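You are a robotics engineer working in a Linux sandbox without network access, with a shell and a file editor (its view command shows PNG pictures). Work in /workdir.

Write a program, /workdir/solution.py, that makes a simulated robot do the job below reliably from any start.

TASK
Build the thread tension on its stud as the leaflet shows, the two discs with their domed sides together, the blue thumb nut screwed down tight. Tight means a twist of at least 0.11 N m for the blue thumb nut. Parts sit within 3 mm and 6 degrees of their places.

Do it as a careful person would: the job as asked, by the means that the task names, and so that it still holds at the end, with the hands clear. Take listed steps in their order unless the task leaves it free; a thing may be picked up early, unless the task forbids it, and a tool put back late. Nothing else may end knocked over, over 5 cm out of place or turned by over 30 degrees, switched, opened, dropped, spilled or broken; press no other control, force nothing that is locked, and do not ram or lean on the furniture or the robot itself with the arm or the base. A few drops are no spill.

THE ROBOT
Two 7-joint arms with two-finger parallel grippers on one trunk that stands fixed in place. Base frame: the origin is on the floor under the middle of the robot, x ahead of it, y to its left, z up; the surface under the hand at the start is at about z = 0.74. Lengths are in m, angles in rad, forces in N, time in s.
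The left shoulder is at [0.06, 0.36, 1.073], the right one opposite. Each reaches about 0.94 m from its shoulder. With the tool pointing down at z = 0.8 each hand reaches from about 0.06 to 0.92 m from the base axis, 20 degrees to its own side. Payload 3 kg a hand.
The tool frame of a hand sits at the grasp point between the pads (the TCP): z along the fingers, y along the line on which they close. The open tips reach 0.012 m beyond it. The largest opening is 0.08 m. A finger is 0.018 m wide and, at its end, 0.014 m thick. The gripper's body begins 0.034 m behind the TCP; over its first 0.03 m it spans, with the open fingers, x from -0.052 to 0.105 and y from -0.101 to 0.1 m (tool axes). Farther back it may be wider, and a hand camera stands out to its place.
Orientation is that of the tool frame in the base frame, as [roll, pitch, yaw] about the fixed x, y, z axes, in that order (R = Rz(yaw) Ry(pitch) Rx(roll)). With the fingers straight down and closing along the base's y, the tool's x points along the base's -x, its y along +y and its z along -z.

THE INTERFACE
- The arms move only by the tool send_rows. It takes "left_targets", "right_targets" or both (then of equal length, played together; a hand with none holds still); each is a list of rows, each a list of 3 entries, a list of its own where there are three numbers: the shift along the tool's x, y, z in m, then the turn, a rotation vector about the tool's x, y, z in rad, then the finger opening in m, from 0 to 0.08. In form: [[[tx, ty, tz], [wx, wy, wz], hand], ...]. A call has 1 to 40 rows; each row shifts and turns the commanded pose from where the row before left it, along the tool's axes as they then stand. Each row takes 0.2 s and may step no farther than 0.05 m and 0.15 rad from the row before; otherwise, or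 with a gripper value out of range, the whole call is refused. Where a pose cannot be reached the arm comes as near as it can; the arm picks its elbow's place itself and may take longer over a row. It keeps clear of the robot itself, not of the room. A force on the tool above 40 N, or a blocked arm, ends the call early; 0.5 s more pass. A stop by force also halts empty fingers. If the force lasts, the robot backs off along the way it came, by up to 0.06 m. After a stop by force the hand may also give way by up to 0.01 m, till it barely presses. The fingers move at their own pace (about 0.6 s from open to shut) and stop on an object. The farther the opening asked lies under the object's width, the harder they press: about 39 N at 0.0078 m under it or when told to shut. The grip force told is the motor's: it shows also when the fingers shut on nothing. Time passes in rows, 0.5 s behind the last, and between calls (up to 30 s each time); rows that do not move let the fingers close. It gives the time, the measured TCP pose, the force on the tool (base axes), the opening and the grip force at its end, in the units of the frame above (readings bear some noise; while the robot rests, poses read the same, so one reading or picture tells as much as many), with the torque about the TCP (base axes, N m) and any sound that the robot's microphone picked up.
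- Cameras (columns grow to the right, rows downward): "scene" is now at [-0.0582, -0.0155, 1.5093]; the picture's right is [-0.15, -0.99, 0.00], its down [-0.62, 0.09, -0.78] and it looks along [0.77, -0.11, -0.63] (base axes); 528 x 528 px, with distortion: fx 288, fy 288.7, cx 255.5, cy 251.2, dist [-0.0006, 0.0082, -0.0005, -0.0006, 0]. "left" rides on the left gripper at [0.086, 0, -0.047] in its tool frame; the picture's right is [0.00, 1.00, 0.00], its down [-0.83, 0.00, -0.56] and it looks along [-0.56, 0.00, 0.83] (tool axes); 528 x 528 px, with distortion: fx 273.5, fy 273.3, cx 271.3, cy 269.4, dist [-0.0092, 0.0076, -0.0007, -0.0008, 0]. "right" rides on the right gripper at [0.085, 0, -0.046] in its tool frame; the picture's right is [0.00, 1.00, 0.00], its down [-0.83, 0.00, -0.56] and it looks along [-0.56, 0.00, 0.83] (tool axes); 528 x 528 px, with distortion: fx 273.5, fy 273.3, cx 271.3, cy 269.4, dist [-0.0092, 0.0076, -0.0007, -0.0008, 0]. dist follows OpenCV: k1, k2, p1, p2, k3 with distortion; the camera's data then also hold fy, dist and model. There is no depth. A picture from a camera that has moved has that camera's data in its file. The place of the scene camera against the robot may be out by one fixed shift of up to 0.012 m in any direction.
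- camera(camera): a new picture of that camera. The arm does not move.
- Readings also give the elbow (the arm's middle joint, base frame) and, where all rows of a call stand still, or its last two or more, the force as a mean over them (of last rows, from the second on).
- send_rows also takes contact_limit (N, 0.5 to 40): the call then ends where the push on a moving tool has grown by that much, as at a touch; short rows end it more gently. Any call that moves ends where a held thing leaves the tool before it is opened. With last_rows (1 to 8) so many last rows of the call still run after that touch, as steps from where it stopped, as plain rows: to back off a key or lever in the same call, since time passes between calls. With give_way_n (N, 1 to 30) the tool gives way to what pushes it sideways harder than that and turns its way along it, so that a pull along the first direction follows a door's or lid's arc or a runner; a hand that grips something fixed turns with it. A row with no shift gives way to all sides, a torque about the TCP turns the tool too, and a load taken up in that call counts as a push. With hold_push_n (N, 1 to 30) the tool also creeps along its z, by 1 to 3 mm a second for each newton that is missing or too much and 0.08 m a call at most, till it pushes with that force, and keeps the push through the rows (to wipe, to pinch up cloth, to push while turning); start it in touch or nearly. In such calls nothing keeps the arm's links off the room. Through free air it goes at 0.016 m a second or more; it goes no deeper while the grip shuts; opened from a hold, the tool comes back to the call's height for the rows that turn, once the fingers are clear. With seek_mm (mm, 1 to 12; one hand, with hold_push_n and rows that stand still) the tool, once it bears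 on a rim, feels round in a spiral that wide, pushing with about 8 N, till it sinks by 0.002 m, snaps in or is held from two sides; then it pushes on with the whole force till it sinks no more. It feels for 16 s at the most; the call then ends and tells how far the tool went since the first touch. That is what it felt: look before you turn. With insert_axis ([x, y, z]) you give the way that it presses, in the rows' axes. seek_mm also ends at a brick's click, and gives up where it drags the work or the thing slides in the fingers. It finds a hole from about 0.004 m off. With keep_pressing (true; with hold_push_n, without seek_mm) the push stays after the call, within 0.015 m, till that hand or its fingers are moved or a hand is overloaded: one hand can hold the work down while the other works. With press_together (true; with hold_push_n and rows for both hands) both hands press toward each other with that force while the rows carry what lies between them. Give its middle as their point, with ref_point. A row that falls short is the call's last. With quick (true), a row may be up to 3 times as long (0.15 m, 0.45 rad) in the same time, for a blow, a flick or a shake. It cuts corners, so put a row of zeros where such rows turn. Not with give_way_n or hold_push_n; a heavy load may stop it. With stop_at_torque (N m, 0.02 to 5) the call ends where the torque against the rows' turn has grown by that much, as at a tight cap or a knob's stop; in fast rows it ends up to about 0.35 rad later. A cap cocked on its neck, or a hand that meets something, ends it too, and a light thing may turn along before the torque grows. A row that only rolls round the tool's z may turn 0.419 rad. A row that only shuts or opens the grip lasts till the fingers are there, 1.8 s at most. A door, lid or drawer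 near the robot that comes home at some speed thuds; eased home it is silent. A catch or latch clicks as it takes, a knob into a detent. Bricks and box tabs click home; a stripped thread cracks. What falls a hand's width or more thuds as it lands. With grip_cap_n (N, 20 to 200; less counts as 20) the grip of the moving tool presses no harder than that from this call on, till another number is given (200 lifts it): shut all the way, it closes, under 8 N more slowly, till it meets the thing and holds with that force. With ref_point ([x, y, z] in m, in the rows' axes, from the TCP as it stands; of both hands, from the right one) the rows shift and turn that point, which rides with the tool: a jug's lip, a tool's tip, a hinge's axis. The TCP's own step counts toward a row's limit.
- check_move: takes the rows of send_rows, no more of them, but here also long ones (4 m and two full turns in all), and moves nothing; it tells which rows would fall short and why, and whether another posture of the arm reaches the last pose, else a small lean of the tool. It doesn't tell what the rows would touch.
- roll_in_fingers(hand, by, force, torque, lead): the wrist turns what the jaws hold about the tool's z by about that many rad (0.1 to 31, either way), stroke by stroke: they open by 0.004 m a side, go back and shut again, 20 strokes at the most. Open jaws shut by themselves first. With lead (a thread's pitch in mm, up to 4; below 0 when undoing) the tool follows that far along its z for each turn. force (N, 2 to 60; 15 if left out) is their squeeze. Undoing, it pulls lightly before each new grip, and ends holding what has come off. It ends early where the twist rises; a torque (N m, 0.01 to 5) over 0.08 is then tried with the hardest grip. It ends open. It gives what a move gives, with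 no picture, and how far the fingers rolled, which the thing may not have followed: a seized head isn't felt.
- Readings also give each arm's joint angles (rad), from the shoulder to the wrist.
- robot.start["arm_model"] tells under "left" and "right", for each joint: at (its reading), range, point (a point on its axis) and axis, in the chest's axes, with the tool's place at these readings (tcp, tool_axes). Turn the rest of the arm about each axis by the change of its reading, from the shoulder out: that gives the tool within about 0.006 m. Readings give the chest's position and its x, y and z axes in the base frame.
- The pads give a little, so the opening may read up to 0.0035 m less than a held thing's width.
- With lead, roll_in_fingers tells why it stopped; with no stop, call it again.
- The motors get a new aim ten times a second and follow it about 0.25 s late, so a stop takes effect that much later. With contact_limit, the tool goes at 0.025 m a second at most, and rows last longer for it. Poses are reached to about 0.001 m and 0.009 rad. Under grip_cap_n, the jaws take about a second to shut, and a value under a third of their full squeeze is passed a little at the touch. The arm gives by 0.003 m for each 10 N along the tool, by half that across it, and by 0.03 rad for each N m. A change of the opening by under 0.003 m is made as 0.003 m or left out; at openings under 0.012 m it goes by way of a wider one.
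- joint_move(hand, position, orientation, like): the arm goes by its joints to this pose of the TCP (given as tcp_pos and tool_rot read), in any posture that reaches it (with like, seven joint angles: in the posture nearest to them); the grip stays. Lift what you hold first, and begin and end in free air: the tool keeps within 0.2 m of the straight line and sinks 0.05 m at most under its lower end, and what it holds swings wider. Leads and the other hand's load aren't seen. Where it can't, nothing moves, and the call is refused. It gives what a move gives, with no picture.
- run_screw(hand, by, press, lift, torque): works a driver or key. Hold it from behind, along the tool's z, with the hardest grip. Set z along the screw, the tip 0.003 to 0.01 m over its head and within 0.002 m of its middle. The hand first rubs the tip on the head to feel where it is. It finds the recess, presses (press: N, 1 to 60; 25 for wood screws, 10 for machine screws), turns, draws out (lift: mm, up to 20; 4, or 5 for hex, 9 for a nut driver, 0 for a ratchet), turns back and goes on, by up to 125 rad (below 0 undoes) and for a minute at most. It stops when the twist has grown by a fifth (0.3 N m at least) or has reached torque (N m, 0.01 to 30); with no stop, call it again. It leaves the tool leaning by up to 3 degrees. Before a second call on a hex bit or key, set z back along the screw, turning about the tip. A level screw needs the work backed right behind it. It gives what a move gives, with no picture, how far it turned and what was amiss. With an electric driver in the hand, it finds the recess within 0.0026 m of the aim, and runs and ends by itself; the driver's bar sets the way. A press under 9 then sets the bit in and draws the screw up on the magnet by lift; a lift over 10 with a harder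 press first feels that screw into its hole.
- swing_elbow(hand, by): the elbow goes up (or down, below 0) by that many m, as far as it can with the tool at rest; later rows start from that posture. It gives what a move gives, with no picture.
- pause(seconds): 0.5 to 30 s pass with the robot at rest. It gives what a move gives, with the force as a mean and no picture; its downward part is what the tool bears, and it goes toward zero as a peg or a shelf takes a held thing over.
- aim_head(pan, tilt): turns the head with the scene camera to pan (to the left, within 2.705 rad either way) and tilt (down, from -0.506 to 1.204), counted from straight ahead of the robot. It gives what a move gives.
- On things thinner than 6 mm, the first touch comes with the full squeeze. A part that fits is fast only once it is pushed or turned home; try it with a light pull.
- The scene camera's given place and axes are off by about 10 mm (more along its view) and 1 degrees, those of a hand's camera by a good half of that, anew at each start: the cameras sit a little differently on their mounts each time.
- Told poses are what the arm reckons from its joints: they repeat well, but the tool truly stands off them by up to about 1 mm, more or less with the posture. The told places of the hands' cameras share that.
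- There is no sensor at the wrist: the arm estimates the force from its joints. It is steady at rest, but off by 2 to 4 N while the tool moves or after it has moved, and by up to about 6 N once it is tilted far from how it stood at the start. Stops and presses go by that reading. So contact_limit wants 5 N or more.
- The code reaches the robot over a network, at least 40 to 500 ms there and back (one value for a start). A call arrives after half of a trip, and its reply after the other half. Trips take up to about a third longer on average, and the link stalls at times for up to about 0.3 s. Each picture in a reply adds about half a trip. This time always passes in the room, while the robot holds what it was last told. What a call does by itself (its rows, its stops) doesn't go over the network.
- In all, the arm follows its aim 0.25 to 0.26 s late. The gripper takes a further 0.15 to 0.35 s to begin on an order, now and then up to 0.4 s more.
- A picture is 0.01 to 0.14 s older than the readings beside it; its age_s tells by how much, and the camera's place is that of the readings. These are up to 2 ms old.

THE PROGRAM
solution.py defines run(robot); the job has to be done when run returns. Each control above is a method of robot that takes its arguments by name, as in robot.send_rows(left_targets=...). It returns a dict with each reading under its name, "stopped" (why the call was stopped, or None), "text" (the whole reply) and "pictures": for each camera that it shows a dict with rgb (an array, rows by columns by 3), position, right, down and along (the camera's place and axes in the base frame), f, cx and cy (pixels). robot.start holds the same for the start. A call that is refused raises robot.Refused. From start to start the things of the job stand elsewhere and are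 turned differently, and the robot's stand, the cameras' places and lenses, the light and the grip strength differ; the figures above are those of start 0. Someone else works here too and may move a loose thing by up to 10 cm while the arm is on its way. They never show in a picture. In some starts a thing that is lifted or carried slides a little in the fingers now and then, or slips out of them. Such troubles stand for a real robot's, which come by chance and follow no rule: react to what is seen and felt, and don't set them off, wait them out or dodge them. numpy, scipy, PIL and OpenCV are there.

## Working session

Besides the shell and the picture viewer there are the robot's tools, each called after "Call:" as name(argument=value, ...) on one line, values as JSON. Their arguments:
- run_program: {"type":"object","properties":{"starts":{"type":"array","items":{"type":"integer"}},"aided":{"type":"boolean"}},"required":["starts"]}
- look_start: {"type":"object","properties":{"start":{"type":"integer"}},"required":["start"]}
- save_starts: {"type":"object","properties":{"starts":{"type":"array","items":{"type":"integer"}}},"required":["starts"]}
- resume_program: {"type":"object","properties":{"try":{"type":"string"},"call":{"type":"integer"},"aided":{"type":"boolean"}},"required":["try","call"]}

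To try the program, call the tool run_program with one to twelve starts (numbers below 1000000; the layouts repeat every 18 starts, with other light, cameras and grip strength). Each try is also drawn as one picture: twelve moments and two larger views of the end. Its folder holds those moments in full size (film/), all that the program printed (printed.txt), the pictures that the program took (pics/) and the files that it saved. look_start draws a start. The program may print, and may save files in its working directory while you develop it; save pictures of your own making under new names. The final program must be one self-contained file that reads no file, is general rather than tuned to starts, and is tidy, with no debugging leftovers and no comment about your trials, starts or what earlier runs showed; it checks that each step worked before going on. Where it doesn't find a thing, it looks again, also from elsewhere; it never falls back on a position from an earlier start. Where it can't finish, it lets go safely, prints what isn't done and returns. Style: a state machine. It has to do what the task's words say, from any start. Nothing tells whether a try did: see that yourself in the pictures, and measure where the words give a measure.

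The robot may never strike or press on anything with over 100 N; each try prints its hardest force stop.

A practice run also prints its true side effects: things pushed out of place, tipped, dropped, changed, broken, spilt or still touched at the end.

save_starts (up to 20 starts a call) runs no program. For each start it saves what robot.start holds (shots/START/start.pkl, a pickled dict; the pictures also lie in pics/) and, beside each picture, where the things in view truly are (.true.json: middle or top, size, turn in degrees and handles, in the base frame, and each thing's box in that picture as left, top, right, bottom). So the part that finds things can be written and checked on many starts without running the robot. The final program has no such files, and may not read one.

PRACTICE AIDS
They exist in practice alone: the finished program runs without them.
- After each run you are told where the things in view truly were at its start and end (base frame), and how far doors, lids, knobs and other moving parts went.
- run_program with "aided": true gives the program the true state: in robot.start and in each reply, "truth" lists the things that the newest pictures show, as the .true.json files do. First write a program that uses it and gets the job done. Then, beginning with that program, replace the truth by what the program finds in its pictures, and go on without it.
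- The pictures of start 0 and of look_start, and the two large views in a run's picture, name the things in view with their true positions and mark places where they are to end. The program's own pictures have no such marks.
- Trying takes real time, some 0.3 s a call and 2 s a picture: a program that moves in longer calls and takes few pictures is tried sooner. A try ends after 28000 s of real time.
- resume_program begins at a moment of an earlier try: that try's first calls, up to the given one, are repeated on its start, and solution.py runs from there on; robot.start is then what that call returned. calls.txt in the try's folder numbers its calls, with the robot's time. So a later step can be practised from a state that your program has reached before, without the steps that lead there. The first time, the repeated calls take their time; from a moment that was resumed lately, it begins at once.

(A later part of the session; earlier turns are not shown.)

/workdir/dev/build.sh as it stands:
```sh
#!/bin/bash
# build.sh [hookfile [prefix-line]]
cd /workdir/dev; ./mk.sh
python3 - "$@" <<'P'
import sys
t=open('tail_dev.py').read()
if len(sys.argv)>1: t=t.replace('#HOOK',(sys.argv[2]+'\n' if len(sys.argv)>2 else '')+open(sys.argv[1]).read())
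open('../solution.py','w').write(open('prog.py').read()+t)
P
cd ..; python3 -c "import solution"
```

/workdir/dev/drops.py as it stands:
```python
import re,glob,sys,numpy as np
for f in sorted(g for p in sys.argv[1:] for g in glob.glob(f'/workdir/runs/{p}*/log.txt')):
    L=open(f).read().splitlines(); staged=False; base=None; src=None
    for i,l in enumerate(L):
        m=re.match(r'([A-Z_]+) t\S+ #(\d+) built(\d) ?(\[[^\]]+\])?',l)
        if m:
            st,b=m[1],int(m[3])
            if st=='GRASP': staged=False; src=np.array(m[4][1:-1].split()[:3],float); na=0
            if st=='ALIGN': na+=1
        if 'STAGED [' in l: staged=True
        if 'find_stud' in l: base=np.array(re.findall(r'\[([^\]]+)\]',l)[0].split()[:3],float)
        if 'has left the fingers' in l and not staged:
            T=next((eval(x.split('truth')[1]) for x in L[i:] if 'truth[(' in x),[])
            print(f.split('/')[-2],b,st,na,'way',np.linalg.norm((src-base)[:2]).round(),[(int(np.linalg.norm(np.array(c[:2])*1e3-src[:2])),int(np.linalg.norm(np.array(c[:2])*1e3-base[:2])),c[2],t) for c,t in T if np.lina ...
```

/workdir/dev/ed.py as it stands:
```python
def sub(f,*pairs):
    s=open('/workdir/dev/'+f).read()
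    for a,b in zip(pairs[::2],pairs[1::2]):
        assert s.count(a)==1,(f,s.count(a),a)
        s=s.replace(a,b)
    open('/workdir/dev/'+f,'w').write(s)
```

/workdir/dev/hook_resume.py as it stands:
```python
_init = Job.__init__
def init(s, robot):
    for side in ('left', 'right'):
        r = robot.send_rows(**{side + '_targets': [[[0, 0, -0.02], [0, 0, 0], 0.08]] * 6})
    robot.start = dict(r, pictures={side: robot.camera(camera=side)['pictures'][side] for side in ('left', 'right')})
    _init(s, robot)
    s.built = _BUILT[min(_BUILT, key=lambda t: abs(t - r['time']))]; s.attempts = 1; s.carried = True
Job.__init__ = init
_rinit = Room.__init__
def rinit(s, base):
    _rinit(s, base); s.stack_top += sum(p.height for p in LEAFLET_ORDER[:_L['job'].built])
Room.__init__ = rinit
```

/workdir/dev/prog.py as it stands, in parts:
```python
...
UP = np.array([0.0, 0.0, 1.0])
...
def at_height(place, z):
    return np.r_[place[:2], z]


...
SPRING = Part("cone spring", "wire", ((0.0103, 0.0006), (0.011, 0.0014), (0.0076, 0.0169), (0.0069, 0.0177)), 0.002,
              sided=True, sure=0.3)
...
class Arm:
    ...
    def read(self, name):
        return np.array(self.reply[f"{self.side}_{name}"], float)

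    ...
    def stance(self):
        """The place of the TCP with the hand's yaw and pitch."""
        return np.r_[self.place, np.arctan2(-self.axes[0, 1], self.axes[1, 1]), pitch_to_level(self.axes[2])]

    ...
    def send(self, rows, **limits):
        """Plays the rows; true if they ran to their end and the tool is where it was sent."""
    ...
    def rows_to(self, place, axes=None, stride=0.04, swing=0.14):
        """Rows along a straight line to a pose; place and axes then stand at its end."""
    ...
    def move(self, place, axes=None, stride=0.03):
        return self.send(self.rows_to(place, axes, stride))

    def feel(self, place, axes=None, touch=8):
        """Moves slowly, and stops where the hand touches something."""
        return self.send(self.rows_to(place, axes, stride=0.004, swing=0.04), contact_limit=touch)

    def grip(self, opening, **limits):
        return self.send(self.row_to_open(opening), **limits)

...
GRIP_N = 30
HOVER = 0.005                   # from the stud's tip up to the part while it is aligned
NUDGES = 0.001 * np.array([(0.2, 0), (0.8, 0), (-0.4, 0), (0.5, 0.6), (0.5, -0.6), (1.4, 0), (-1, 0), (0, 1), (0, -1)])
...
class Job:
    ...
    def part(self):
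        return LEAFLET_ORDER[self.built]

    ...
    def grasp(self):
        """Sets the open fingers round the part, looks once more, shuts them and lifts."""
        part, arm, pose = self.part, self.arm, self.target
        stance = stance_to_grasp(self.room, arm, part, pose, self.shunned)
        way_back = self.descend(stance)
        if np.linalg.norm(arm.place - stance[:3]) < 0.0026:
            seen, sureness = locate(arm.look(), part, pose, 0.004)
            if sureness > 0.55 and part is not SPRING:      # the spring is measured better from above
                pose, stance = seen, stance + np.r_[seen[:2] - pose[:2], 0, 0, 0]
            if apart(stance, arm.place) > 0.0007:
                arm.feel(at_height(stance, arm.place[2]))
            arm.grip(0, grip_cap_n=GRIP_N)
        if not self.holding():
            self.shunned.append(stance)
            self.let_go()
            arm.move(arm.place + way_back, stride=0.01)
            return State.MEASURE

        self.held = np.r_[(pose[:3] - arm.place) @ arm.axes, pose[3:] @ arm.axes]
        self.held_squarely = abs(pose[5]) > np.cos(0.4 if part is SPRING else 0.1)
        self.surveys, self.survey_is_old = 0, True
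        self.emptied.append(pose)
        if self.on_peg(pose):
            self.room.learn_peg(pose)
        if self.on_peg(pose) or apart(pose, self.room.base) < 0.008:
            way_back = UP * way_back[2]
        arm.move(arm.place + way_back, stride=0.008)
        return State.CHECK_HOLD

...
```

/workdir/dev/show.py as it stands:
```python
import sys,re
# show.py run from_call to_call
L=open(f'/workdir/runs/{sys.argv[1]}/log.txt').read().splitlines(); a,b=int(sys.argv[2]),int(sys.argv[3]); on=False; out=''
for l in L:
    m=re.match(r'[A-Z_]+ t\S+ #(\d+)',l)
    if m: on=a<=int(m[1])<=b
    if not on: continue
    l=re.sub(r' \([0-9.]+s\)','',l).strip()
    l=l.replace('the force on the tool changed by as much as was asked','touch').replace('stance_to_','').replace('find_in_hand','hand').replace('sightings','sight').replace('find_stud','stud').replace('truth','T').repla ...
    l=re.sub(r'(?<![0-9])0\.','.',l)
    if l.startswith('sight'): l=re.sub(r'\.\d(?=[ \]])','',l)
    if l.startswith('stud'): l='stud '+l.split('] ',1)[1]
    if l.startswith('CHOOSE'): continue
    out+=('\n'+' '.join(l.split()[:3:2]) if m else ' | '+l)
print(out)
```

```bash
cd /workdir; python3 dev/show.py 035_start97 8 60 | cut -c1-520 | sed 's/ w\.0[0-9]* T/ T/g'; grep -n "passed its limit" runs/03[56]*/log.txt | cut -c1-260; python3 dev/show.py 036_start99 8 210 | grep -E "^GRASP|measure" | sed -E 's/\| view[0-9]+ #[0-9]+ [a-z]+ \[[^]]*\] w[.0-9]* T\[[^|]*//g; s/\| sight[^|]*//g' | cut -c1-230
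```

```text
INSPECT #11 | view2 #13 left [702.5 58.2 858.5 0 0] T[([.694,.03,.787],180)] | stud [702.2 58.2 826.1] .97 | locate [694.3 59.3 803.9 0 0 1.00] .01 | sight | sight_by_shape [695 30 786].47 [755 18 741].41
MEASURE #13 | view3 #15 left [701.0 58.0 858.1 0 0] T[([.694,.03,.787],180)] | sight | view4 #17 left [702.5 58.2 858.0 -.79 -0] T[([.694,.03,.787],180)] | sight [703 1 770].23 | measure [769.0 61.9 749.0 0 .97 -.25] .07
MEASURE #17 | view5 #19 left [695.4 30.4 857.8 .26 -0] T[([.694,.03,.787],180)] | sight | view6 #21 left [695.6 30.9 858.2 1.18 -0] T[([.694,.03,.787],180)] | sight | measure [694.6 30.7 786.9 0 0 -1.00] .53
GRASP #21 | grasp [694.6 30.7 799.7 1.05 0] | #23 t599.6 STOP stopped in row 7 (left hand): touch |  z=[.694,.0304,.8008] w=.033 | view7 #24 left [694.3 30.4 800.3 1.05 0] T[([.694,.03,.787],180)] | locate [694.3 30.8 787.2 0 0 -1.00] .52
CHECK_HOLD #26 | view8 #27 left [694.2 30.6 825.1 1.05 0] T[([.694,.03,.812],180)] | hand [-.5 .1 13.4 .01 0 1.00] .47
TURN_OVER #27
LAY_DOWN #42 | place [622.5 -57.5 752.8 0 0] | #44 t653.6 STOP stopped in row 12 (right hand): touch |  z=[.6211,-.0563,.7525] w=.0213
MEASURE #45 | view9 #48 left [621.7 -56.8 859.1 0 0] T[([.622,-.058,.749],0)] | sight [608 -57 770].90 | view10 #50 left [607.9 -57.3 857.7 -1.05 -0] T[([.622,-.058,.749],0)] | sight [612 -43 770].92 | measure [622.2 -55.9 748.9 0 0 1.00] .68
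GRASP #50 | grasp [622.2 -55.9 751.7 0 0] | view11 #53 left [622.2 -56.2 752.0 0 0] T[([.622,-.058,.749],0)] | locate [622.8 -57.2 748.6 0 0 1.00] .63 | #55 t682.3 STOP stopped in row 6 (left hand): the held thing left the tool |  z=[.6219,-.0564,.7909] w=046
CHECK_HOLD #55 | The cone spring has not come up with the hand.
MEASURE #56 | view12 #58 left [622.2 -55.9 857.6 0 0] T[([.622,-.057,.749],0)] | sight [608 -56 770].86 | view13 #60 left [608.8 -55.7 858.1 -1.05 -0] T[([.622,-.057,.749],0)] | sight [613 -43 770].93 | measure [621.8 -54.9 748.9 0 0 1.00] .65
GRASP #60 | grasp [621.8 -54.9 751.7 .39 0] | view14 #63 left [621.1 -54.7 751.9 .40 -.01] T[([.622,-.057,.749],0)] | locate [622.7 -56.4 748.5 0 0 1.00] .60
runs/035_start97/log.txt:129:    #103 t766.5 STOP stopped in row 13 (left hand): the force on the tool passed its limit at 40 N (the readings are from after the stop) |  z=[0.6508, 0.3393, 0.7526] w=0.0332
runs/036_start99/log.txt:254:    #199 t961.2 STOP stopped in row 6 (left hand): the force on the tool passed its limit at 40 N (the readings are from after the stop) |  z=[0.6843, 0.1381, 0.784] w=0.0332
MEASURE #13 | measure [692.9 131.6 749.0 .94 .25 -.25] .39
GRASP #17 | grasp [688.3 137.1 756.7 1.83 0] | #19 t475.6 STOP stopped in row 11 (left hand): touch |  z=[.688,.1372,.7639] w=.0334
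MEASURE #21 | measure [693.2 130.8 749.0 .94 .25 -.25] .36
GRASP #25 | grasp [692.0 135.3 755.8 -1.31 .21] | #27 t498.6 STOP stopped in row 12 (left hand): touch |  z=[.6918,.1374,.7644] w=.0334
MEASURE #29 | measure [690.5 130.8 749.0 .94 .25 -.25] .35
GRASP #33 | grasp [683.7 134.7 755.8 -.92 .21] | #35 t519.4 STOP stopped in row 12 (left hand): touch |  z=[.6832,.1354,.7644] w=.0334
MEASURE #37 | measure [693.1 132.3 749.0 .94 .25 -.25] .37
GRASP #41 | grasp [689.3 134.9 756.7 1.83 0] | #43 t540.3 STOP stopped in row 5 (left hand): touch |  z=[.6895,.1342,.7897] w=.0334
MEASURE #45 | measure [693.4 130.6 749.0 .94 .25 -.25] .36
GRASP #49 | grasp [685.5 136.0 756.7 -.92 0] | #51 t562.6 STOP stopped in row 11 (left hand): touch |  z=[.6853,.1355,.7633] w=.0334
MEASURE #53 | measure [692.3 130.4 749.0 .94 .25 -.25] .35
GRASP #57 | grasp [685.5 134.3 755.8 -.92 .21] | #59 t582.8 STOP stopped in row 12 (left hand): touch |  z=[.6844,.1354,.7644] w=.0334
MEASURE #61 | measure [693.4 134.3 749.0 .84 .48 -.25] .28
MEASURE #65 | SHORT right [895.1 -63.6 858.0] [890.7 -68.1 858.1 .39 .41] [ .267  1.429  .271  .429 -.283  .885 -07] | SHORT right [893.5 -58.8 858.1] [889.9 -65.0 857.8 .33 .42] [ .276  1.41   .241  .463 -.272  .866  .077] | meas
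MEASURE #70 | measure [799.1 93.7 749.0 .25 .94 -.25] .05
MEASURE #75 | measure [772.5 207.7 787.0 -.94 .25 -.25] .07
MEASURE #86 | measure [859.2 -41.4 749.0 .48 -.84 -.25] .01
MEASURE #99 | measure [796.5 97.1 748.9 0 0 1.00] .05
MEASURE #103 | measure [945.6 86.5 749.0 -.84 -.48 -.25] .09
MEASURE #120 | measure [693.1 130.7 749.0 .94 .25 -.25] .31
GRASP #125 | grasp [691.0 135.8 755.8 -1.18 .21] | #127 t771.4 STOP stopped in row 11 (left hand): touch |  z=[.69,.1377,.7651] w=.0332
MEASURE #129 | measure [693.2 131.4 749.0 .94 .25 -.25] .41
GRASP #133 | grasp [689.4 134.0 756.7 1.83 0] | #135 t793.2 STOP stopped in row 5 (left hand): touch |  z=[.6888,.1337,.7905] w=.0332
MEASURE #137 | measure [694.0 131.7 749.0 .97 0 -.25] .34
GRASP #141 | grasp [697.7 136.9 756.7 1.44 0] | #143 t816.0 STOP stopped in row 4 (left hand): touch |  z=[.6975,.1361,.7904] w=.0332
MEASURE #145 | measure [694.5 133.9 749.0 .84 .48 -.25] .35
GRASP #149 | grasp [692.3 139.1 756.7 -1.18 0] | #151 t836.5 STOP stopped in row 11 (left hand): touch |  z=[.6918,.1394,.7638] w=.0332
MEASURE #153 | measure [694.1 133.8 749.0 .84 .48 -.25] .31
GRASP #157 | grasp [694.4 133.5 757.3 -.79 .21] | #159 t855.7 STOP stopped in row 11 (left hand): touch |  z=[.6939,.1353,.7651] w=.0332
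MEASURE #161 | measure [694.1 132.1 749.0 .97 0 -.25] .37
GRASP #165 | grasp [697.8 137.3 756.7 1.44 0] | #167 t876.7 STOP stopped in row 5 (left hand): touch |  z=[.6983,.137,.79] w=.0332
MEASURE #169 | measure [696.8 134.7 749.0 .94 .25 -.25] .33
GRASP #173 | grasp [695.6 139.2 755.8 -1.31 .21] | #175 t896.6 STOP stopped in row 12 (left hand): touch |  z=[.695,.1411,.7649] w=.0332
MEASURE #177 | measure [694.2 130.9 749.0 .94 .25 -.25] .39
GRASP #181 | grasp [685.1 135.7 756.7 -.79 0] | #183 t917.0 STOP stopped in row 11 (left hand): touch |  z=[.6859,.1351,.7637] w=.0332
MEASURE #185 | measure [693.7 131.2 749.0 .97 0 -.25] .31
GRASP #189 | grasp [690.0 133.3 756.6 1.83 -.21] | #191 t940.2 STOP stopped in row 12 (left hand): touch |  z=[.689,.1352,.7656] w=.0332
MEASURE #193 | measure [694.7 134.3 749.0 .84 .48 -.25] .34
GRASP #197 | grasp [689.8 136.3 756.6 -.39 .21] | #199 t961.2 STOP stopped in row 6 (left hand): the force on the tool passed its limit at 40 N (the readings are from after the stop) |  z=[.6843,.1381,.784] w=.0332
```

```bash
cd /workdir; python3 dev/show.py 035_start97 60 135 | cut -c1-520 | sed 's/ w\.0[0-9]* T/ T/g'; python3 dev/drops.py 2>/dev/null | tail -30 | cut -c1-200
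```

```text
GRASP #60 | grasp [621.8 -54.9 751.7 .39 0] | view14 #63 left [621.1 -54.7 751.9 .40 -.01] T[([.622,-.057,.749],0)] | locate [622.7 -56.4 748.5 0 0 1.00] .60
CHECK_HOLD #66 | view15 #67 left [621.3 -56.0 800.3 .40 -0] T[([.621,-.057,.797],3)] | hand [1.8 -.6 3.2 .07 0 -1.00] .46
CARRY #67 | place [703.7 58.7 812.9 0 -.07]
ALIGN #68 | view16 #69 left [704.4 59.2 849.8 0 -.06] T[([.703,.058,.846],4)] | hand [1.9 -.5 3.1 .07 0 -1.00] .79 | stud [702.1 58.1 826.1] .95
ALIGN #70 | view17 #71 left [703.4 58.9 842.8 0 -.06] T[([.702,.058,.839],4)] | hand [2.0 -.5 3.1 .07 0 -1.00] .72 | stud [702.2 58.0 826.1] .96
ALIGN #72 | view18 #73 left [703.5 58.3 842.6 0 -.07] T[([.702,.057,.839],4)] | hand [2.0 -.5 3.1 .06 0 -1.00] .73 | stud [702.2 58.0 825.9] .96
THREAD #73
INSPECT #75 | view19 #77 left [701.6 58.0 858.7 0 0] T[([.702,.057,.804],0)] | stud [702.1 58.0 826.3] .95 | locate [701.8 57.9 804.3 0 0 1.00] .77 | The cone spring is in place. | sight [778 -58 764].84 [660 82 764].21 | sight [779 -59 764].85 [660 57 764].21
MEASURE #77 | view20 #80 right [778.9 -59.4 858.7 0 0] T[([.778,-.062,.764],0)] | sight [778 -60 764].98 | view21 #82 right [779.2 -60.1 858.3 -1.05 0] T[([.778,-.062,.764],0)] | sight [778 -62 764].97 | measure [778.1 -61.2 764.0 0 0 1.00] .99
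GRASP #82 | grasp [778.1 -61.2 770.0 0 0] | view22 #85 right [778.4 -60.9 769.2 0 -0] T[([.778,-.062,.764],0)] | locate [777.9 -60.5 764.2 0 0 1.00] .97
CHECK_HOLD #87 | view23 #88 right [778.1 -61.0 800.0 0 -0] T[([.778,-.062,.795],0)] | hand [.6 -.0 5.2 0 0 -1.00] .93
CARRY #88 | place [702.4 58.1 824.9 0 -0]
ALIGN #89 | view24 #90 right [702.5 57.6 844.5 0 -0] T[([.702,.057,.839],0)] | hand [.6 -.1 5.2 0 0 -1.00] 1.00 | stud [701.2 58.4 826.5] .93
ALIGN #91 | view25 #92 right [701.5 58.5 838.7 0 -0] T[([.701,.058,.833],0)] | hand [.6 -.0 5.2 0 0 -1.00] .88 | stud [701.3 58.4 826.5] .89
THREAD #92
INSPECT #94 | view26 #96 right [701.9 58.1 858.4 -.01 0] T[([.702,.057,.814],0)] | stud [701.0 58.6 826.1] .91 | locate [701.6 58.2 814.4 0 0 1.00] .80 | The black stop washer is in place. | sight [637 332 768].92 | sight
MEASURE #96 | view27 #99 left [635.5 332.1 856.1 .01 0] T[([.652,.339,.746],180)] | sight [638 338 768].86 | view28 #101 left [639.2 338.9 858.7 -.92 0] T[([.652,.339,.746],180)] | sight [643 349 768].85 | measure [651.8 339.9 746.0 0 0 -1.00] .96
GRASP #101 | grasp [651.8 339.9 751.7 -.13 0] | #103 t766.5 STOP stopped in row 13 (left hand): the force on the tool passed its limit at 40 N (the readings are from after the stop) |  z=[.6508,.3393,.7526] w=.0332 | view29 #104 left [650.8 339.2 752.2 -.13 -0] T[([.652,.339,.746],180)] | locate [651.7 339.2 746.2 0 0 -1.00] .83
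CHECK_HOLD #107 | view30 #108 left [651.8 339.8 800.0 -.13 -0] T[([.651,.339,.794],180)] | hand [.0 -.1 6.1 0 0 1.00] .87
TURN_OVER #108
LAY_DOWN #123 | place [622.5 -57.5 753.5 0 0]
MEASURE #126 | view31 #129 left [623.1 -58.2 859.0 0 -0] T[([.624,-.057,.746],0)] | sight [612 -57 768].98 | view32 #131 left [612.4 -57.2 857.5 -1.04 -0] T[([.624,-.057,.746],0)] | sight [616 -46 768].97 | measure [623.9 -56.2 746.0 0 0 1.00] .99
GRASP #131 | grasp [623.9 -56.2 753.0 0 0] | view33 #134 left [624.3 -56.4 753.2 0 -0] T[([.624,-.057,.746],0)] | locate [624.2 -56.9 746.2 0 0 1.00] .96
```

```bash
cd /workdir/dev; export OMP_NUM_THREADS=1; python3 - <<'E'
from ed import sub
sub('p3_arm.py','''        """Moves slowly, and stops where the hand touches something."""
        return self.send(self.rows_to(place, axes, stride=0.004, swing=0.04), contact_limit=touch)
''','''        """Moves slowly, slowest at the end, and stops where the hand touches something."""
        way = place - self.place
        nearly = place - way * 0.002 / max(np.linalg.norm(way), 0.004)
        rows = self.rows_to(nearly, axes, stride=0.004, swing=0.04) + self.rows_to(place, stride=0.0012)
        return self.send(rows, contact_limit=touch)
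''')
sub('p5_job.py','''        if np.linalg.norm(arm.place - stance[:3]) < 0.0026:
''','''        shortfall = np.linalg.norm(arm.place - stance[:3])
        if shortfall < 0.0026:
''','''                arm.feel(at_height(stance, arm.place[2]))
            arm.grip(0, grip_cap_n=GRIP_N)
''','''                arm.feel(at_height(stance, arm.place[2]))
            arm.grip(0, grip_cap_n=GRIP_N)
        elif len(self.shunned) > 1 and shortfall < 0.0026 + part.height / 2:    # only its upper half can be reached
            arm.move(arm.place + UP * 0.001)
            arm.grip(0, grip_cap_n=GRIP_N)
''','''        self.held_squarely = abs(pose[5]) > np.cos(0.4 if part is SPRING else 0.1)''','''        self.held_squarely = shortfall < 0.0026 and abs(pose[5]) > np.cos(0.4 if part is SPRING else 0.1)''')
import re
t=open('p5_job.py').read().replace('shortfall < 0.0026','shortfall < NEAR_ENOUGH').replace('''HOVER = 0.005 ''','''NEAR_ENOUGH = 0.0026            # how far short of their place the fingers may stop and still take a part well
HOVER = 0.005 ''')
open('p5_job.py','w').write(t)
E
./build.sh hook_resume.py '_BUILT={225:2,401:4,414:4,553:4,438:4}'; awk 'length>120' prog.py
```

```text
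        elif len(self.shunned) > 1 and shortfall < NEAR_ENOUGH + part.height / 2:    # only its upper half can be reached
```

Call:
resume_program(try="032_start99", call=257, aided=true)

```text
start 99: the program ran to its end; ended at 942 s after 213 calls; force stops 1, the hardest at 51 N; side effects: none; picture: runs/037_start99/film.png
truly, at the start (base frame, m): red felt washer middle [0.695, -0.13, 0.764], turned -99.0 degrees; tension disc middle [0.652, 0.22, 0.764], turned -100.0 degrees; tension disc middle [0.684, -0.195, 0.764], turned -99.0 degrees; brass release washer middle [0.628, 0.09, 0.764], turned -100.0 degrees; cone spring middle [0.664, 0.285, 0.771], turned -100.0 degrees; black stop washer middle [0.705, -0.065, 0.764], turned -99.0 degrees; blue thumb nut middle [0.64, 0.155, 0.768], turned -100.0 degrees; long peg board middle [0.646, 0.187, 0.753], turned -100.0 degrees; short peg board middle [0.695, -0.13, 0.753], turned -99.0 degrees; leaflet middle [0.898, 0.181, 0.873], turned -77.0 degrees
truly, at the end (base frame, m): tension disc middle [0.726, 0.085, 0.784], turned -97.0 degrees; tension disc middle [0.726, 0.084, 0.789], turned -109.0 degrees; brass release washer middle [0.726, 0.085, 0.793], turned -11.0 degrees; cone spring middle [0.725, 0.085, 0.804], turned -95.0 degrees; black stop washer middle [0.726, 0.084, 0.814], turned -101.0 degrees; blue thumb nut middle [0.725, 0.085, 0.822], turned -123.0 degrees; long peg board middle [0.616, 0.202, 0.753], turned -110.0 degrees
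The cone spring has not come up with the hand.
The twist on the blue thumb nut has reached 0.2 N m. built 7 SURV1 MEAS10 GRAS9 LAY_2 TURN0 THRE5 SCRE1
```

```bash
cd /workdir; python3 dev/show.py 037_start99 8 150 | sed -E 's/\| view[0-9]+ #[0-9]+ [a-z]+ \[[^]]*\] w[.0-9]* T/ T/g; s/\| sight[^|]*//g' | cut -c1-330
```

```text
INSPECT #11  T[([.694,.131,.749],104)] | stud [725.4 85.5 825.2] .95 | locate [717.0 83.8 803.2 0 0 1.00] .01 
MEASURE #13  T[([.694,.131,.749],104)] | measure [692.9 132.1 749.0 .94 .25 -.25] .36
GRASP #17 | grasp [689.0 134.7 756.7 1.83 0] | #19 t476.2 STOP stopped in row 5 (left hand): touch |  z=[.6892,.1338,.7897] w=.0334
MEASURE #21  T[([.694,.131,.749],104)] | measure [690.0 132.4 749.0 .94 .25 -.25] .35
GRASP #25 | grasp [683.9 135.4 756.7 -.92 0] | #27 t498.6 STOP stopped in row 12 (left hand): touch |  z=[.6843,.1354,.7632] w=.0334
MEASURE #29  T[([.694,.131,.749],104)] | measure [692.9 131.3 749.0 .94 .25 -.25] .40
GRASP #33 | grasp [691.6 135.8 755.8 -1.31 .21] | #35 t517.1 STOP stopped in row 11 (left hand): touch |  z=[.6913,.1369,.7646] w=.0334 | #37 t519.2 STOP stopped in row 1 (left hand): the force on the tool passed its limit at 51 N (the readings are from after the stop) |  z=[.6924,.1376,.7719] w=.0
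MEASURE #39  T[([.695,.124,.749],104)] | measure [687.7 121.0 749.0 .94 -.25 -.25] .32
GRASP #43 | grasp [680.8 118.9 756.7 -.13 0] | #45 t539.1 STOP stopped in row 12 (left hand): touch |  z=[.6817,.119,.7634] w=.033 | #48 t542.6 STOP stopped in row 3 (left hand): the held thing left the tool |  z=[.6788,.1181,.7803] w=.0
CHECK_HOLD #48 | The cone spring has not come up with the hand.
MEASURE #49  T[([.681,.113,.749],104)] | measure [681.6 112.9 748.6 .11 .98 -.16] .49
GRASP #53 | grasp [676.9 111.6 755.2 .26 .42]  T[([.681,.113,.749],104)] | locate [678.6 112.6 748.0 .11 .98 -.16] .28
CHECK_HOLD #59
LAY_DOWN #59 | place [600.0 -12.5 757.4 0 .42]
MEASURE #62  T[([.604,-.012,.749],104)] | measure [603.0 -11.2 749.0 0 .97 -.25] .59
GRASP #66 | grasp [602.4 -16.0 757.4 1.44 -.79]  T[([.604,-.012,.749],104)] | locate [603.4 -11.0 748.8 0 .97 -.25] .47
CHECK_HOLD #71  T[([.607,.032,.791],103)] | hand [-9.5 .8 2.4 -.86 0 -.52] .49
LAY_DOWN #72 | place [600.0 -12.5 755.4 0 .42]
MEASURE #75  T[([.601,-.018,.749],0)] | measure [600.1 -16.8 748.9 0 0 1.00] .54
GRASP #79 | grasp [600.1 -16.8 751.7 0 0]  T[([.601,-.018,.749],0)] | locate [600.6 -17.0 748.2 0 0 1.00] .54
CHECK_HOLD #85  T[([.6,-.017,.797],0)] | hand [.4 -.1 3.1 .02 0 -1.00] .83
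CARRY #86 | place [725.9 85.4 812.9 0 -.02]
ALIGN #87  T[([.726,.085,.848],1)] | hand [.6 .3 3.1 .03 0 -1.00] .49 | stud [725.5 85.3 825.2] .92
ALIGN #89  T[([.726,.084,.84],1)] | hand [.6 .3 3.1 .03 0 -1.00] .40 | stud [725.2 85.6 825.2] .93
ALIGN #91  T[([.726,.085,.839],1)] | hand [.2 .1 2.8 .03 0 -1.00] .46 | stud [725.3 85.6 825.3] .90
ALIGN #93  T[([.725,.085,.839],1)] | hand [.1 .0 2.9 .04 0 -1.00] .49 | stud [725.3 85.5 825.1] .92
THREAD #94
INSPECT #96  T[([.725,.085,.804],0)] | stud [725.2 85.5 825.3] .96 | locate [724.3 85.9 803.0 0 0 1.00] .55 | The cone spring is in place. 
MEASURE #98  T[([.705,-.065,.764],0)] | measure [704.6 -63.7 764.0 0 0 1.00] .95
GRASP #102 | grasp [704.6 -63.7 770.0 0 0]  T[([.705,-.065,.764],0)] | locate [705.5 -64.1 763.2 0 0 1.00] .89
CHECK_HOLD #108  T[([.705,-.065,.794],0)] | hand [-1.9 .1 6.9 .01 0 -1.00] .87
CARRY #109 | place [723.3 85.2 826.6 0 -.01]
ALIGN #110  T[([.723,.085,.842],0)] | hand [-1.9 .1 6.8 .02 0 -1.00] .55 | stud [725.0 85.3 825.6] .91
ALIGN #112  T[([.723,.084,.834],0)] | hand [-1.9 .1 6.8 .02 0 -1.00] .69 | stud [725.3 85.5 825.3] .92
ALIGN #114  T[([.723,.084,.833],0)] | hand [-1.9 .1 6.8 .02 0 -1.00] .74 | stud [725.4 85.7 825.2] .92
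ALIGN #116  T[([.724,.086,.834],0)] | hand [-1.9 .1 6.8 .02 0 -1.00] .72 | stud [725.2 85.5 825.2] .91
ALIGN #118  T[([.723,.085,.833],0)] | hand [-1.9 .1 6.8 .03 0 -1.00] .67 | stud [725.0 85.8 825.0] .91
THREAD #119 | #120 t665.0 STOP stopped in row 5 (left hand): touch |  z=[.7247,.0854,.8288] w=.0188
ALIGN #121  T[([.724,.085,.835],0)] | hand [-1.9 .2 6.8 .03 0 -1.00] .63 | stud [725.4 85.8 825.3] .88
ALIGN #123  T[([.722,.085,.833],0)] | hand [-1.9 .2 6.8 .02 0 -1.00] .70 | stud [725.5 85.7 825.1] .91
THREAD #124 | #125 t669.3 STOP stopped in row 4 (left hand): touch |  z=[.7222,.0849,.8339] w=.0188
ALIGN #126  T[([.722,.085,.833],1)] | hand [-1.9 .2 6.8 .03 0 -1.00] .60 | stud [725.5 85.8 825.1] .93
ALIGN #128  T[([.724,.085,.833],1)] | hand [-1.8 .2 6.8 .03 0 -1.00] .54 | stud [725.0 85.5 825.2] .91
ALIGN #130  T[([.724,.084,.834],1)] | hand [-1.8 .2 6.7 .04 0 -1.00] .53 | stud [725.2 85.6 825.3] .91
ALIGN #132  T[([.724,.085,.834],1)] | hand [-1.8 .2 6.7 .04 0 -1.00] .49 | stud [725.2 85.6 825.2] .91
THREAD #133
INSPECT #135  T[([.726,.084,.814],0)] | stud [725.4 85.2 825.2] .95 | locate [726.4 84.9 813.4 0 0 1.00] .72 | The black stop washer is in place. 
MEASURE #137  T[([.604,.172,.768],0)] | measure [612.9 157.9 784.0 0 0 1.00] .01
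MEASURE #141  T[([.604,.172,.768],0)] | measure [603.8 172.7 768.0 0 0 1.00] .97
GRASP #145 | grasp [603.8 172.7 775.0 0 0]  T[([.604,.172,.768],0)] | locate [604.4 172.8 767.4 0 0 1.00] .94
```

View /workdir/runs/037_start99/film.png

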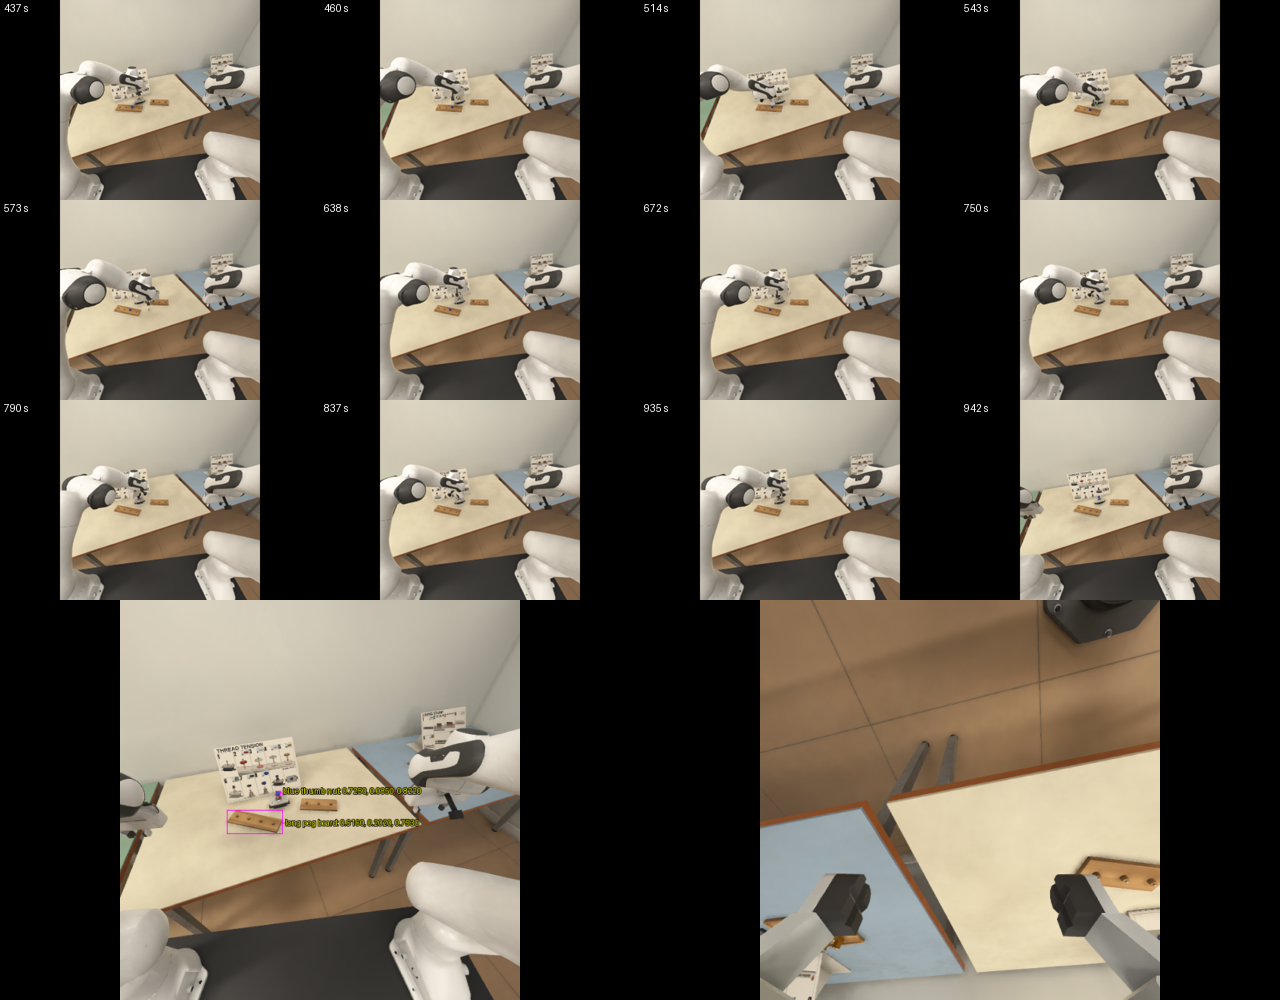

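```bash
cd /workdir/dev; python3 - <<'E'
from ed import sub
sub('p5_job.py','''part.height / 2:    # only its upper half can be reached''','''part.height / 2:   # only its top is within reach''')
E
./build.sh; awk 'length>120' prog.py; cp prog.py prog_038.py
```

```text
(no output)
```

Call:
run_program(starts=[100,101,102,103,104,105,106,107,108,109,110,111], aided=true)

```text
start 100: the program ran to its end; ended at 688 s after 305 calls; force stops 0; side effects: none; picture: runs/038_start100/film.png
truly, at the start (base frame, m): red felt washer middle [0.792, -0.057, 0.764], turned -99.0 degrees; tension disc middle [0.748, 0.444, 0.764], turned -76.0 degrees; tension disc middle [0.782, -0.123, 0.764], turned -99.0 degrees; brass release washer middle [0.779, 0.316, 0.764], turned -76.0 degrees; cone spring middle [0.732, 0.509, 0.771], turned -76.0 degrees; black stop washer middle [0.802, 0.008, 0.764], turned -99.0 degrees; blue thumb nut middle [0.764, 0.38, 0.768], turned -76.0 degrees; long peg board middle [0.756, 0.412, 0.753], turned -76.0 degrees; short peg board middle [0.792, -0.057, 0.753], turned -99.0 degrees
truly, at the end (base frame, m): tension disc middle [0.798, 0.14, 0.784], turned -77.0 degrees; tension disc middle [0.798, 0.14, 0.789], turned 106.0 degrees; brass release washer middle [0.798, 0.14, 0.793], turned -45.0 degrees; cone spring middle [0.797, 0.141, 0.804], turned -73.0 degrees; black stop washer middle [0.797, 0.14, 0.814], turned -104.0 degrees; blue thumb nut middle [0.797, 0.14, 0.822], turned -90.0 degrees
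The tension disc, dome down has left the fingers; looking for it.
The twist on the blue thumb nut has reached 0.2 N m. built 7 SURV3 MEAS13 GRAS11 LAY_3 TURN1 THRE7 SCRE1

start 101: the program ran to its end; ended at 691 s after 261 calls; force stops 0; side effects: none; picture: runs/038_start101/film.png
truly, at the start (base frame, m): red felt washer middle [0.579, -0.275, 0.764], turned -93.0 degrees; tension disc middle [0.504, 0.116, 0.764], turned -63.0 degrees; tension disc middle [0.575, -0.341, 0.764], turned -93.0 degrees; brass release washer middle [0.564, -0.002, 0.764], turned -63.0 degrees; cone spring middle [0.474, 0.174, 0.771], turned -63.0 degrees; black stop washer middle [0.582, -0.209, 0.764], turned -93.0 degrees; blue thumb nut middle [0.534, 0.057, 0.768], turned -63.0 degrees; short peg board middle [0.579, -0.275, 0.753], turned -93.0 degrees; long peg board middle [0.519, 0.086, 0.753], turned -63.0 degrees; leaflet middle [0.814, -0.037, 0.873], turned -103.0 degrees
truly, at the end (base frame, m): red felt washer middle [0.626, -0.072, 0.78], turned -114.0 degrees; tension disc middle [0.627, -0.072, 0.784], turned -63.0 degrees; tension disc middle [0.626, -0.072, 0.789], turned -107.0 degrees; brass release washer middle [0.626, -0.072, 0.793], turned -42.0 degrees; cone spring middle [0.626, -0.072, 0.804], turned -64.0 degrees; blue thumb nut middle [0.626, -0.072, 0.822], turned -82.0 degrees; short peg board middle [0.579, -0.275, 0.753], turned -93.0 degrees
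The twist on the blue thumb nut has reached 0.2 N m. built 7 SURV1 MEAS8 GRAS7 LAY_0 TURN0 THRE8 SCRE2

start 102: the program ran to its end; ended at 576 s after 225 calls; force stops 0; side effects: none; picture: runs/038_start102/film.png
truly, at the start (base frame, m): red felt washer middle [0.719, -0.017, 0.764], turned -85.0 degrees; tension disc middle [0.64, 0.449, 0.764], turned -113.0 degrees; tension disc middle [0.724, -0.083, 0.764], turned -85.0 degrees; brass release washer middle [0.589, 0.327, 0.764], turned -113.0 degrees; cone spring middle [0.666, 0.509, 0.771], turned -113.0 degrees; black stop washer middle [0.713, 0.049, 0.764], turned -85.0 degrees; blue thumb nut middle [0.615, 0.388, 0.768], turned -113.0 degrees; long peg board middle [0.627, 0.418, 0.753], turned -113.0 degrees; short peg board middle [0.719, -0.017, 0.753], turned -85.0 degrees; leaflet middle [0.884, 0.119, 0.873], turned -92.0 degrees
truly, at the end (base frame, m): tension disc middle [0.616, 0.138, 0.784], turned -113.0 degrees; tension disc middle [0.616, 0.138, 0.789], turned -106.0 degrees; brass release washer middle [0.616, 0.138, 0.793], turned -113.0 degrees; cone spring middle [0.616, 0.14, 0.804], turned -120.0 degrees; black stop washer middle [0.616, 0.138, 0.814], turned -84.0 degrees; blue thumb nut middle [0.616, 0.138, 0.822], turned -123.0 degrees; long peg board middle [0.627, 0.418, 0.753], turned -113.0 degrees
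The twist on the blue thumb nut has reached 0.2 N m. built 7 SURV1 MEAS8 GRAS8 LAY_1 TURN0 THRE7 SCRE1

start 103: the program ran to its end; ended at 527 s after 209 calls; force stops 0; side effects: none; picture: runs/038_start103/film.png
truly, at the start (base frame, m): red felt washer middle [0.656, -0.157, 0.764], turned -92.0 degrees; tension disc middle [0.594, 0.198, 0.764], turned -97.0 degrees; tension disc middle [0.654, -0.223, 0.764], turned -92.0 degrees; brass release washer middle [0.579, 0.067, 0.764], turned -97.0 degrees; cone spring middle [0.602, 0.264, 0.771], turned -97.0 degrees; black stop washer middle [0.659, -0.091, 0.764], turned -92.0 degrees; blue thumb nut middle [0.587, 0.133, 0.768], turned -97.0 degrees; long peg board middle [0.59, 0.165, 0.753], turned -97.0 degrees; short peg board middle [0.656, -0.157, 0.753], turned -92.0 degrees
truly, at the end (base frame, m): tension disc middle [0.72, 0.014, 0.784], turned -97.0 degrees; tension disc middle [0.721, 0.014, 0.789], turned -92.0 degrees; brass release washer middle [0.72, 0.014, 0.793], turned -97.0 degrees; cone spring middle [0.719, 0.014, 0.804], turned -119.0 degrees; black stop washer middle [0.721, 0.014, 0.814], turned -93.0 degrees; blue thumb nut middle [0.72, 0.014, 0.822], turned -108.0 degrees
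The twist on the blue thumb nut has reached 0.2 N m. built 7 SURV1 MEAS7 GRAS7 LAY_0 TURN0 THRE8 SCRE1

start 104: the program ran to its end; ended at 525 s after 233 calls; force stops 0; side effects: none; picture: runs/038_start104/film.png
truly, at the start (base frame, m): red felt washer middle [0.679, -0.135, 0.764], turned -110.0 degrees; tension disc middle [0.614, 0.293, 0.764], turned -78.0 degrees; tension disc middle [0.656, -0.196, 0.764], turned -110.0 degrees; brass release washer middle [0.642, 0.163, 0.764], turned -78.0 degrees; cone spring middle [0.601, 0.357, 0.771], turned -78.0 degrees; black stop washer middle [0.702, -0.073, 0.764], turned -110.0 degrees; blue thumb nut middle [0.628, 0.228, 0.768], turned -78.0 degrees; short peg board middle [0.679, -0.135, 0.753], turned -110.0 degrees; long peg board middle [0.621, 0.26, 0.753], turned -78.0 degrees
truly, at the end (base frame, m): tension disc middle [0.733, 0.042, 0.784], turned -76.0 degrees; tension disc middle [0.733, 0.042, 0.789], turned -107.0 degrees; brass release washer middle [0.733, 0.041, 0.793], turned -42.0 degrees; cone spring middle [0.733, 0.042, 0.804], turned -77.0 degrees; black stop washer middle [0.733, 0.042, 0.814], turned -140.0 degrees; blue thumb nut middle [0.733, 0.042, 0.822], turned -93.0 degrees; long peg board middle [0.621, 0.26, 0.753], turned -78.0 degrees
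The black stop washer has left the fingers; looking for it.
The twist on the blue thumb nut has reached 0.2 N m. built 7 SURV2 MEAS9 GRAS8 LAY_0 TURN0 THRE7 SCRE1

start 105: the program ran to its end; ended at 536 s after 242 calls; force stops 0; side effects: none; picture: runs/038_start105/film.png
truly, at the start (base frame, m): red felt washer middle [0.695, -0.26, 0.764], turned -100.0 degrees; tension disc middle [0.685, 0.19, 0.764], turned -104.0 degrees; tension disc middle [0.684, -0.326, 0.764], turned -100.0 degrees; brass release washer middle [0.652, 0.062, 0.764], turned -104.0 degrees; cone spring middle [0.701, 0.254, 0.771], turned -104.0 degrees; black stop washer middle [0.706, -0.195, 0.764], turned -100.0 degrees; blue thumb nut middle [0.668, 0.126, 0.768], turned -104.0 degrees; long peg board middle [0.677, 0.158, 0.753], turned -104.0 degrees; short peg board middle [0.695, -0.26, 0.753], turned -100.0 degrees
truly, at the end (base frame, m): red felt washer middle [0.725, -0.043, 0.78], turned -99.0 degrees; tension disc middle [0.725, -0.043, 0.784], turned -105.0 degrees; tension disc middle [0.725, -0.043, 0.789], turned -106.0 degrees; brass release washer middle [0.724, -0.043, 0.793], turned -105.0 degrees; cone spring middle [0.725, -0.043, 0.804], turned -97.0 degrees; black stop washer middle [0.725, -0.043, 0.814], turned -100.0 degrees; blue thumb nut middle [0.725, -0.043, 0.822], turned -111.0 degrees
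The blue thumb nut has left the fingers; looking for it.
The twist on the blue thumb nut has reached 0.2 N m. built 7 SURV2 MEAS9 GRAS8 LAY_0 TURN0 THRE7 SCRE1

start 106: the program ran to its end; ended at 450 s after 209 calls; force stops 0; side effects: none; picture: runs/038_start106/film.png
truly, at the start (base frame, m): red felt washer middle [0.566, -0.251, 0.764], turned -100.0 degrees; tension disc middle [0.511, 0.113, 0.764], turned -106.0 degrees; tension disc middle [0.555, -0.316, 0.764], turned -100.0 degrees; brass release washer middle [0.474, -0.014, 0.764], turned -106.0 degrees; cone spring middle [0.53, 0.176, 0.771], turned -106.0 degrees; black stop washer middle [0.577, -0.186, 0.764], turned -100.0 degrees; blue thumb nut middle [0.493, 0.049, 0.768], turned -106.0 degrees; long peg board middle [0.502, 0.081, 0.753], turned -106.0 degrees; short peg board middle [0.566, -0.251, 0.753], turned -100.0 degrees; leaflet middle [0.834, -0.119, 0.873], turned -74.0 degrees
truly, at the end (base frame, m): red felt washer middle [0.611, -0.088, 0.78], turned -100.0 degrees; tension disc middle [0.611, -0.088, 0.784], turned -106.0 degrees; tension disc middle [0.611, -0.088, 0.789], turned -114.0 degrees; brass release washer middle [0.611, -0.088, 0.793], turned -107.0 degrees; cone spring middle [0.611, -0.088, 0.804], turned -106.0 degrees; blue thumb nut middle [0.611, -0.088, 0.822], turned -119.0 degrees; short peg board middle [0.566, -0.251, 0.753], turned -100.0 degrees
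The twist on the blue thumb nut has reached 0.2 N m. built 7 SURV1 MEAS8 GRAS7 LAY_0 TURN0 THRE8 SCRE1

start 107: the program ran to its end; ended at 516 s after 234 calls; force stops 0; side effects: none; picture: runs/038_start107/film.png
truly, at the start (base frame, m): red felt washer middle [0.7, -0.254, 0.764], turned -61.0 degrees; tension disc middle [0.714, 0.112, 0.764], turned -78.0 degrees; tension disc middle [0.732, -0.312, 0.764], turned -61.0 degrees; brass release washer middle [0.741, -0.018, 0.764], turned -78.0 degrees; cone spring middle [0.701, 0.176, 0.771], turned -78.0 degrees; black stop washer middle [0.668, -0.196, 0.764], turned -61.0 degrees; blue thumb nut middle [0.727, 0.047, 0.768], turned -78.0 degrees; long peg board middle [0.721, 0.079, 0.753], turned -78.0 degrees; short peg board middle [0.7, -0.254, 0.753], turned -61.0 degrees
truly, at the end (base frame, m): red felt washer middle [0.78, -0.11, 0.78], turned -61.0 degrees; tension disc middle [0.78, -0.11, 0.784], turned -77.0 degrees; tension disc middle [0.78, -0.11, 0.789], turned -61.0 degrees; brass release washer middle [0.78, -0.11, 0.793], turned -42.0 degrees; cone spring middle [0.781, -0.11, 0.804], turned -77.0 degrees; black stop washer middle [0.78, -0.109, 0.814], turned -62.0 degrees; blue thumb nut middle [0.78, -0.11, 0.822], turned -85.0 degrees
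The twist on the blue thumb nut has reached 0.2 N m. built 7 SURV1 MEAS9 GRAS9 LAY_2 TURN0 THRE7 SCRE1

start 108: the program ran to its end; ended at 476 s after 206 calls; force stops 0; side effects: none; picture: runs/038_start108/film.png
truly, at the start (base frame, m): red felt washer middle [0.577, -0.3, 0.764], turned -79.0 degrees; tension disc middle [0.658, 0.07, 0.764], turned -107.0 degrees; tension disc middle [0.59, -0.365, 0.764], turned -79.0 degrees; brass release washer middle [0.618, -0.056, 0.764], turned -107.0 degrees; cone spring middle [0.677, 0.133, 0.771], turned -107.0 degrees; black stop washer middle [0.565, -0.235, 0.764], turned -79.0 degrees; blue thumb nut middle [0.638, 0.007, 0.768], turned -107.0 degrees; long peg board middle [0.648, 0.038, 0.753], turned -107.0 degrees; short peg board middle [0.577, -0.3, 0.753], turned -79.0 degrees; leaflet middle [0.883, -0.258, 0.873], turned -112.0 degrees
truly, at the end (base frame, m): red felt washer middle [0.669, -0.175, 0.78], turned -79.0 degrees; tension disc middle [0.669, -0.175, 0.784], turned -106.0 degrees; tension disc middle [0.669, -0.175, 0.789], turned -94.0 degrees; brass release washer middle [0.67, -0.175, 0.793], turned -106.0 degrees; cone spring middle [0.669, -0.175, 0.804], turned -130.0 degrees; black stop washer middle [0.669, -0.175, 0.814], turned -79.0 degrees; blue thumb nut middle [0.669, -0.175, 0.822], turned -119.0 degrees; short peg board middle [0.577, -0.3, 0.753], turned -79.0 degrees
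The twist on the blue thumb nut has reached 0.2 N m. built 7 SURV1 MEAS7 GRAS7 LAY_0 TURN0 THRE7 SCRE1

start 109: the program ran to its end; ended at 547 s after 250 calls; force stops 0; side effects: none; picture: runs/038_start109/film.png
truly, at the start (base frame, m): red felt washer middle [0.71, -0.094, 0.764], turned -55.0 degrees; tension disc middle [0.742, 0.372, 0.764], turned -91.0 degrees; tension disc middle [0.748, -0.149, 0.764], turned -55.0 degrees; brass release washer middle [0.741, 0.24, 0.764], turned -91.0 degrees; cone spring middle [0.743, 0.438, 0.771], turned -91.0 degrees; black stop washer middle [0.673, -0.04, 0.764], turned -55.0 degrees; blue thumb nut middle [0.742, 0.306, 0.768], turned -91.0 degrees; long peg board middle [0.742, 0.339, 0.753], turned -91.0 degrees; short peg board middle [0.71, -0.094, 0.753], turned -55.0 degrees
truly, at the end (base frame, m): tension disc middle [0.796, 0.108, 0.784], turned -90.0 degrees; tension disc middle [0.796, 0.108, 0.789], turned -33.0 degrees; brass release washer middle [0.796, 0.108, 0.793], turned -91.0 degrees; cone spring middle [0.795, 0.109, 0.804], turned -90.0 degrees; black stop washer middle [0.796, 0.108, 0.814], turned -55.0 degrees; blue thumb nut middle [0.796, 0.108, 0.822], turned -103.0 degrees
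The twist on the blue thumb nut has reached 0.2 N m. built 7 SURV1 MEAS10 GRAS9 LAY_2 TURN0 THRE8 SCRE1

start 110: the program ran to its end; ended at 515 s after 208 calls; force stops 0; side effects: none; picture: runs/038_start110/film.png
truly, at the start (base frame, m): red felt washer middle [0.639, -0.244, 0.764], turned -82.0 degrees; tension disc middle [0.634, 0.211, 0.764], turned -82.0 degrees; tension disc middle [0.648, -0.309, 0.764], turned -82.0 degrees; brass release washer middle [0.652, 0.08, 0.764], turned -82.0 degrees; cone spring middle [0.625, 0.276, 0.771], turned -82.0 degrees; black stop washer middle [0.629, -0.178, 0.764], turned -82.0 degrees; blue thumb nut middle [0.643, 0.146, 0.768], turned -82.0 degrees; short peg board middle [0.639, -0.244, 0.753], turned -82.0 degrees; long peg board middle [0.639, 0.178, 0.753], turned -82.0 degrees
truly, at the end (base frame, m): tension disc middle [0.669, -0.026, 0.784], turned -82.0 degrees; tension disc middle [0.668, -0.026, 0.789], turned -104.0 degrees; brass release washer middle [0.668, -0.026, 0.793], turned -44.0 degrees; cone spring middle [0.668, -0.026, 0.804], turned -81.0 degrees; black stop washer middle [0.669, -0.026, 0.814], turned -82.0 degrees; blue thumb nut middle [0.669, -0.026, 0.822], turned -95.0 degrees; short peg board middle [0.639, -0.244, 0.753], turned -82.0 degrees
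The twist on the blue thumb nut has reached 0.2 N m. built 7 SURV1 MEAS7 GRAS7 LAY_0 TURN0 THRE7 SCRE1

start 111: the program ran to its end; ended at 498 s after 228 calls; force stops 0; side effects: none; picture: runs/038_start111/film.png
truly, at the start (base frame, m): red felt washer middle [0.558, -0.084, 0.764], turned -66.0 degrees; tension disc middle [0.542, 0.255, 0.764], turned -109.0 degrees; tension disc middle [0.584, -0.144, 0.764], turned -66.0 degrees; brass release washer middle [0.499, 0.13, 0.764], turned -109.0 degrees; cone spring middle [0.564, 0.317, 0.771], turned -109.0 degrees; black stop washer middle [0.531, -0.023, 0.764], turned -66.0 degrees; blue thumb nut middle [0.521, 0.192, 0.768], turned -109.0 degrees; long peg board middle [0.532, 0.223, 0.753], turned -109.0 degrees; short peg board middle [0.558, -0.084, 0.753], turned -66.0 degrees
truly, at the end (base frame, m): tension disc middle [0.654, 0.085, 0.784], turned -79.0 degrees; tension disc middle [0.654, 0.085, 0.789], turned -43.0 degrees; brass release washer middle [0.654, 0.085, 0.793], turned -109.0 degrees; cone spring middle [0.653, 0.086, 0.804], turned -112.0 degrees; black stop washer middle [0.654, 0.085, 0.814], turned -67.0 degrees; blue thumb nut middle [0.654, 0.085, 0.822], turned -122.0 degrees; long peg board middle [0.532, 0.223, 0.753], turned -109.0 degrees
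The tension disc, dome up has left the fingers; looking for it.
The twist on the blue thumb nut has reached 0.2 N m. built 7 SURV2 MEAS10 GRAS8 LAY_0 TURN0 THRE7 SCRE1
```

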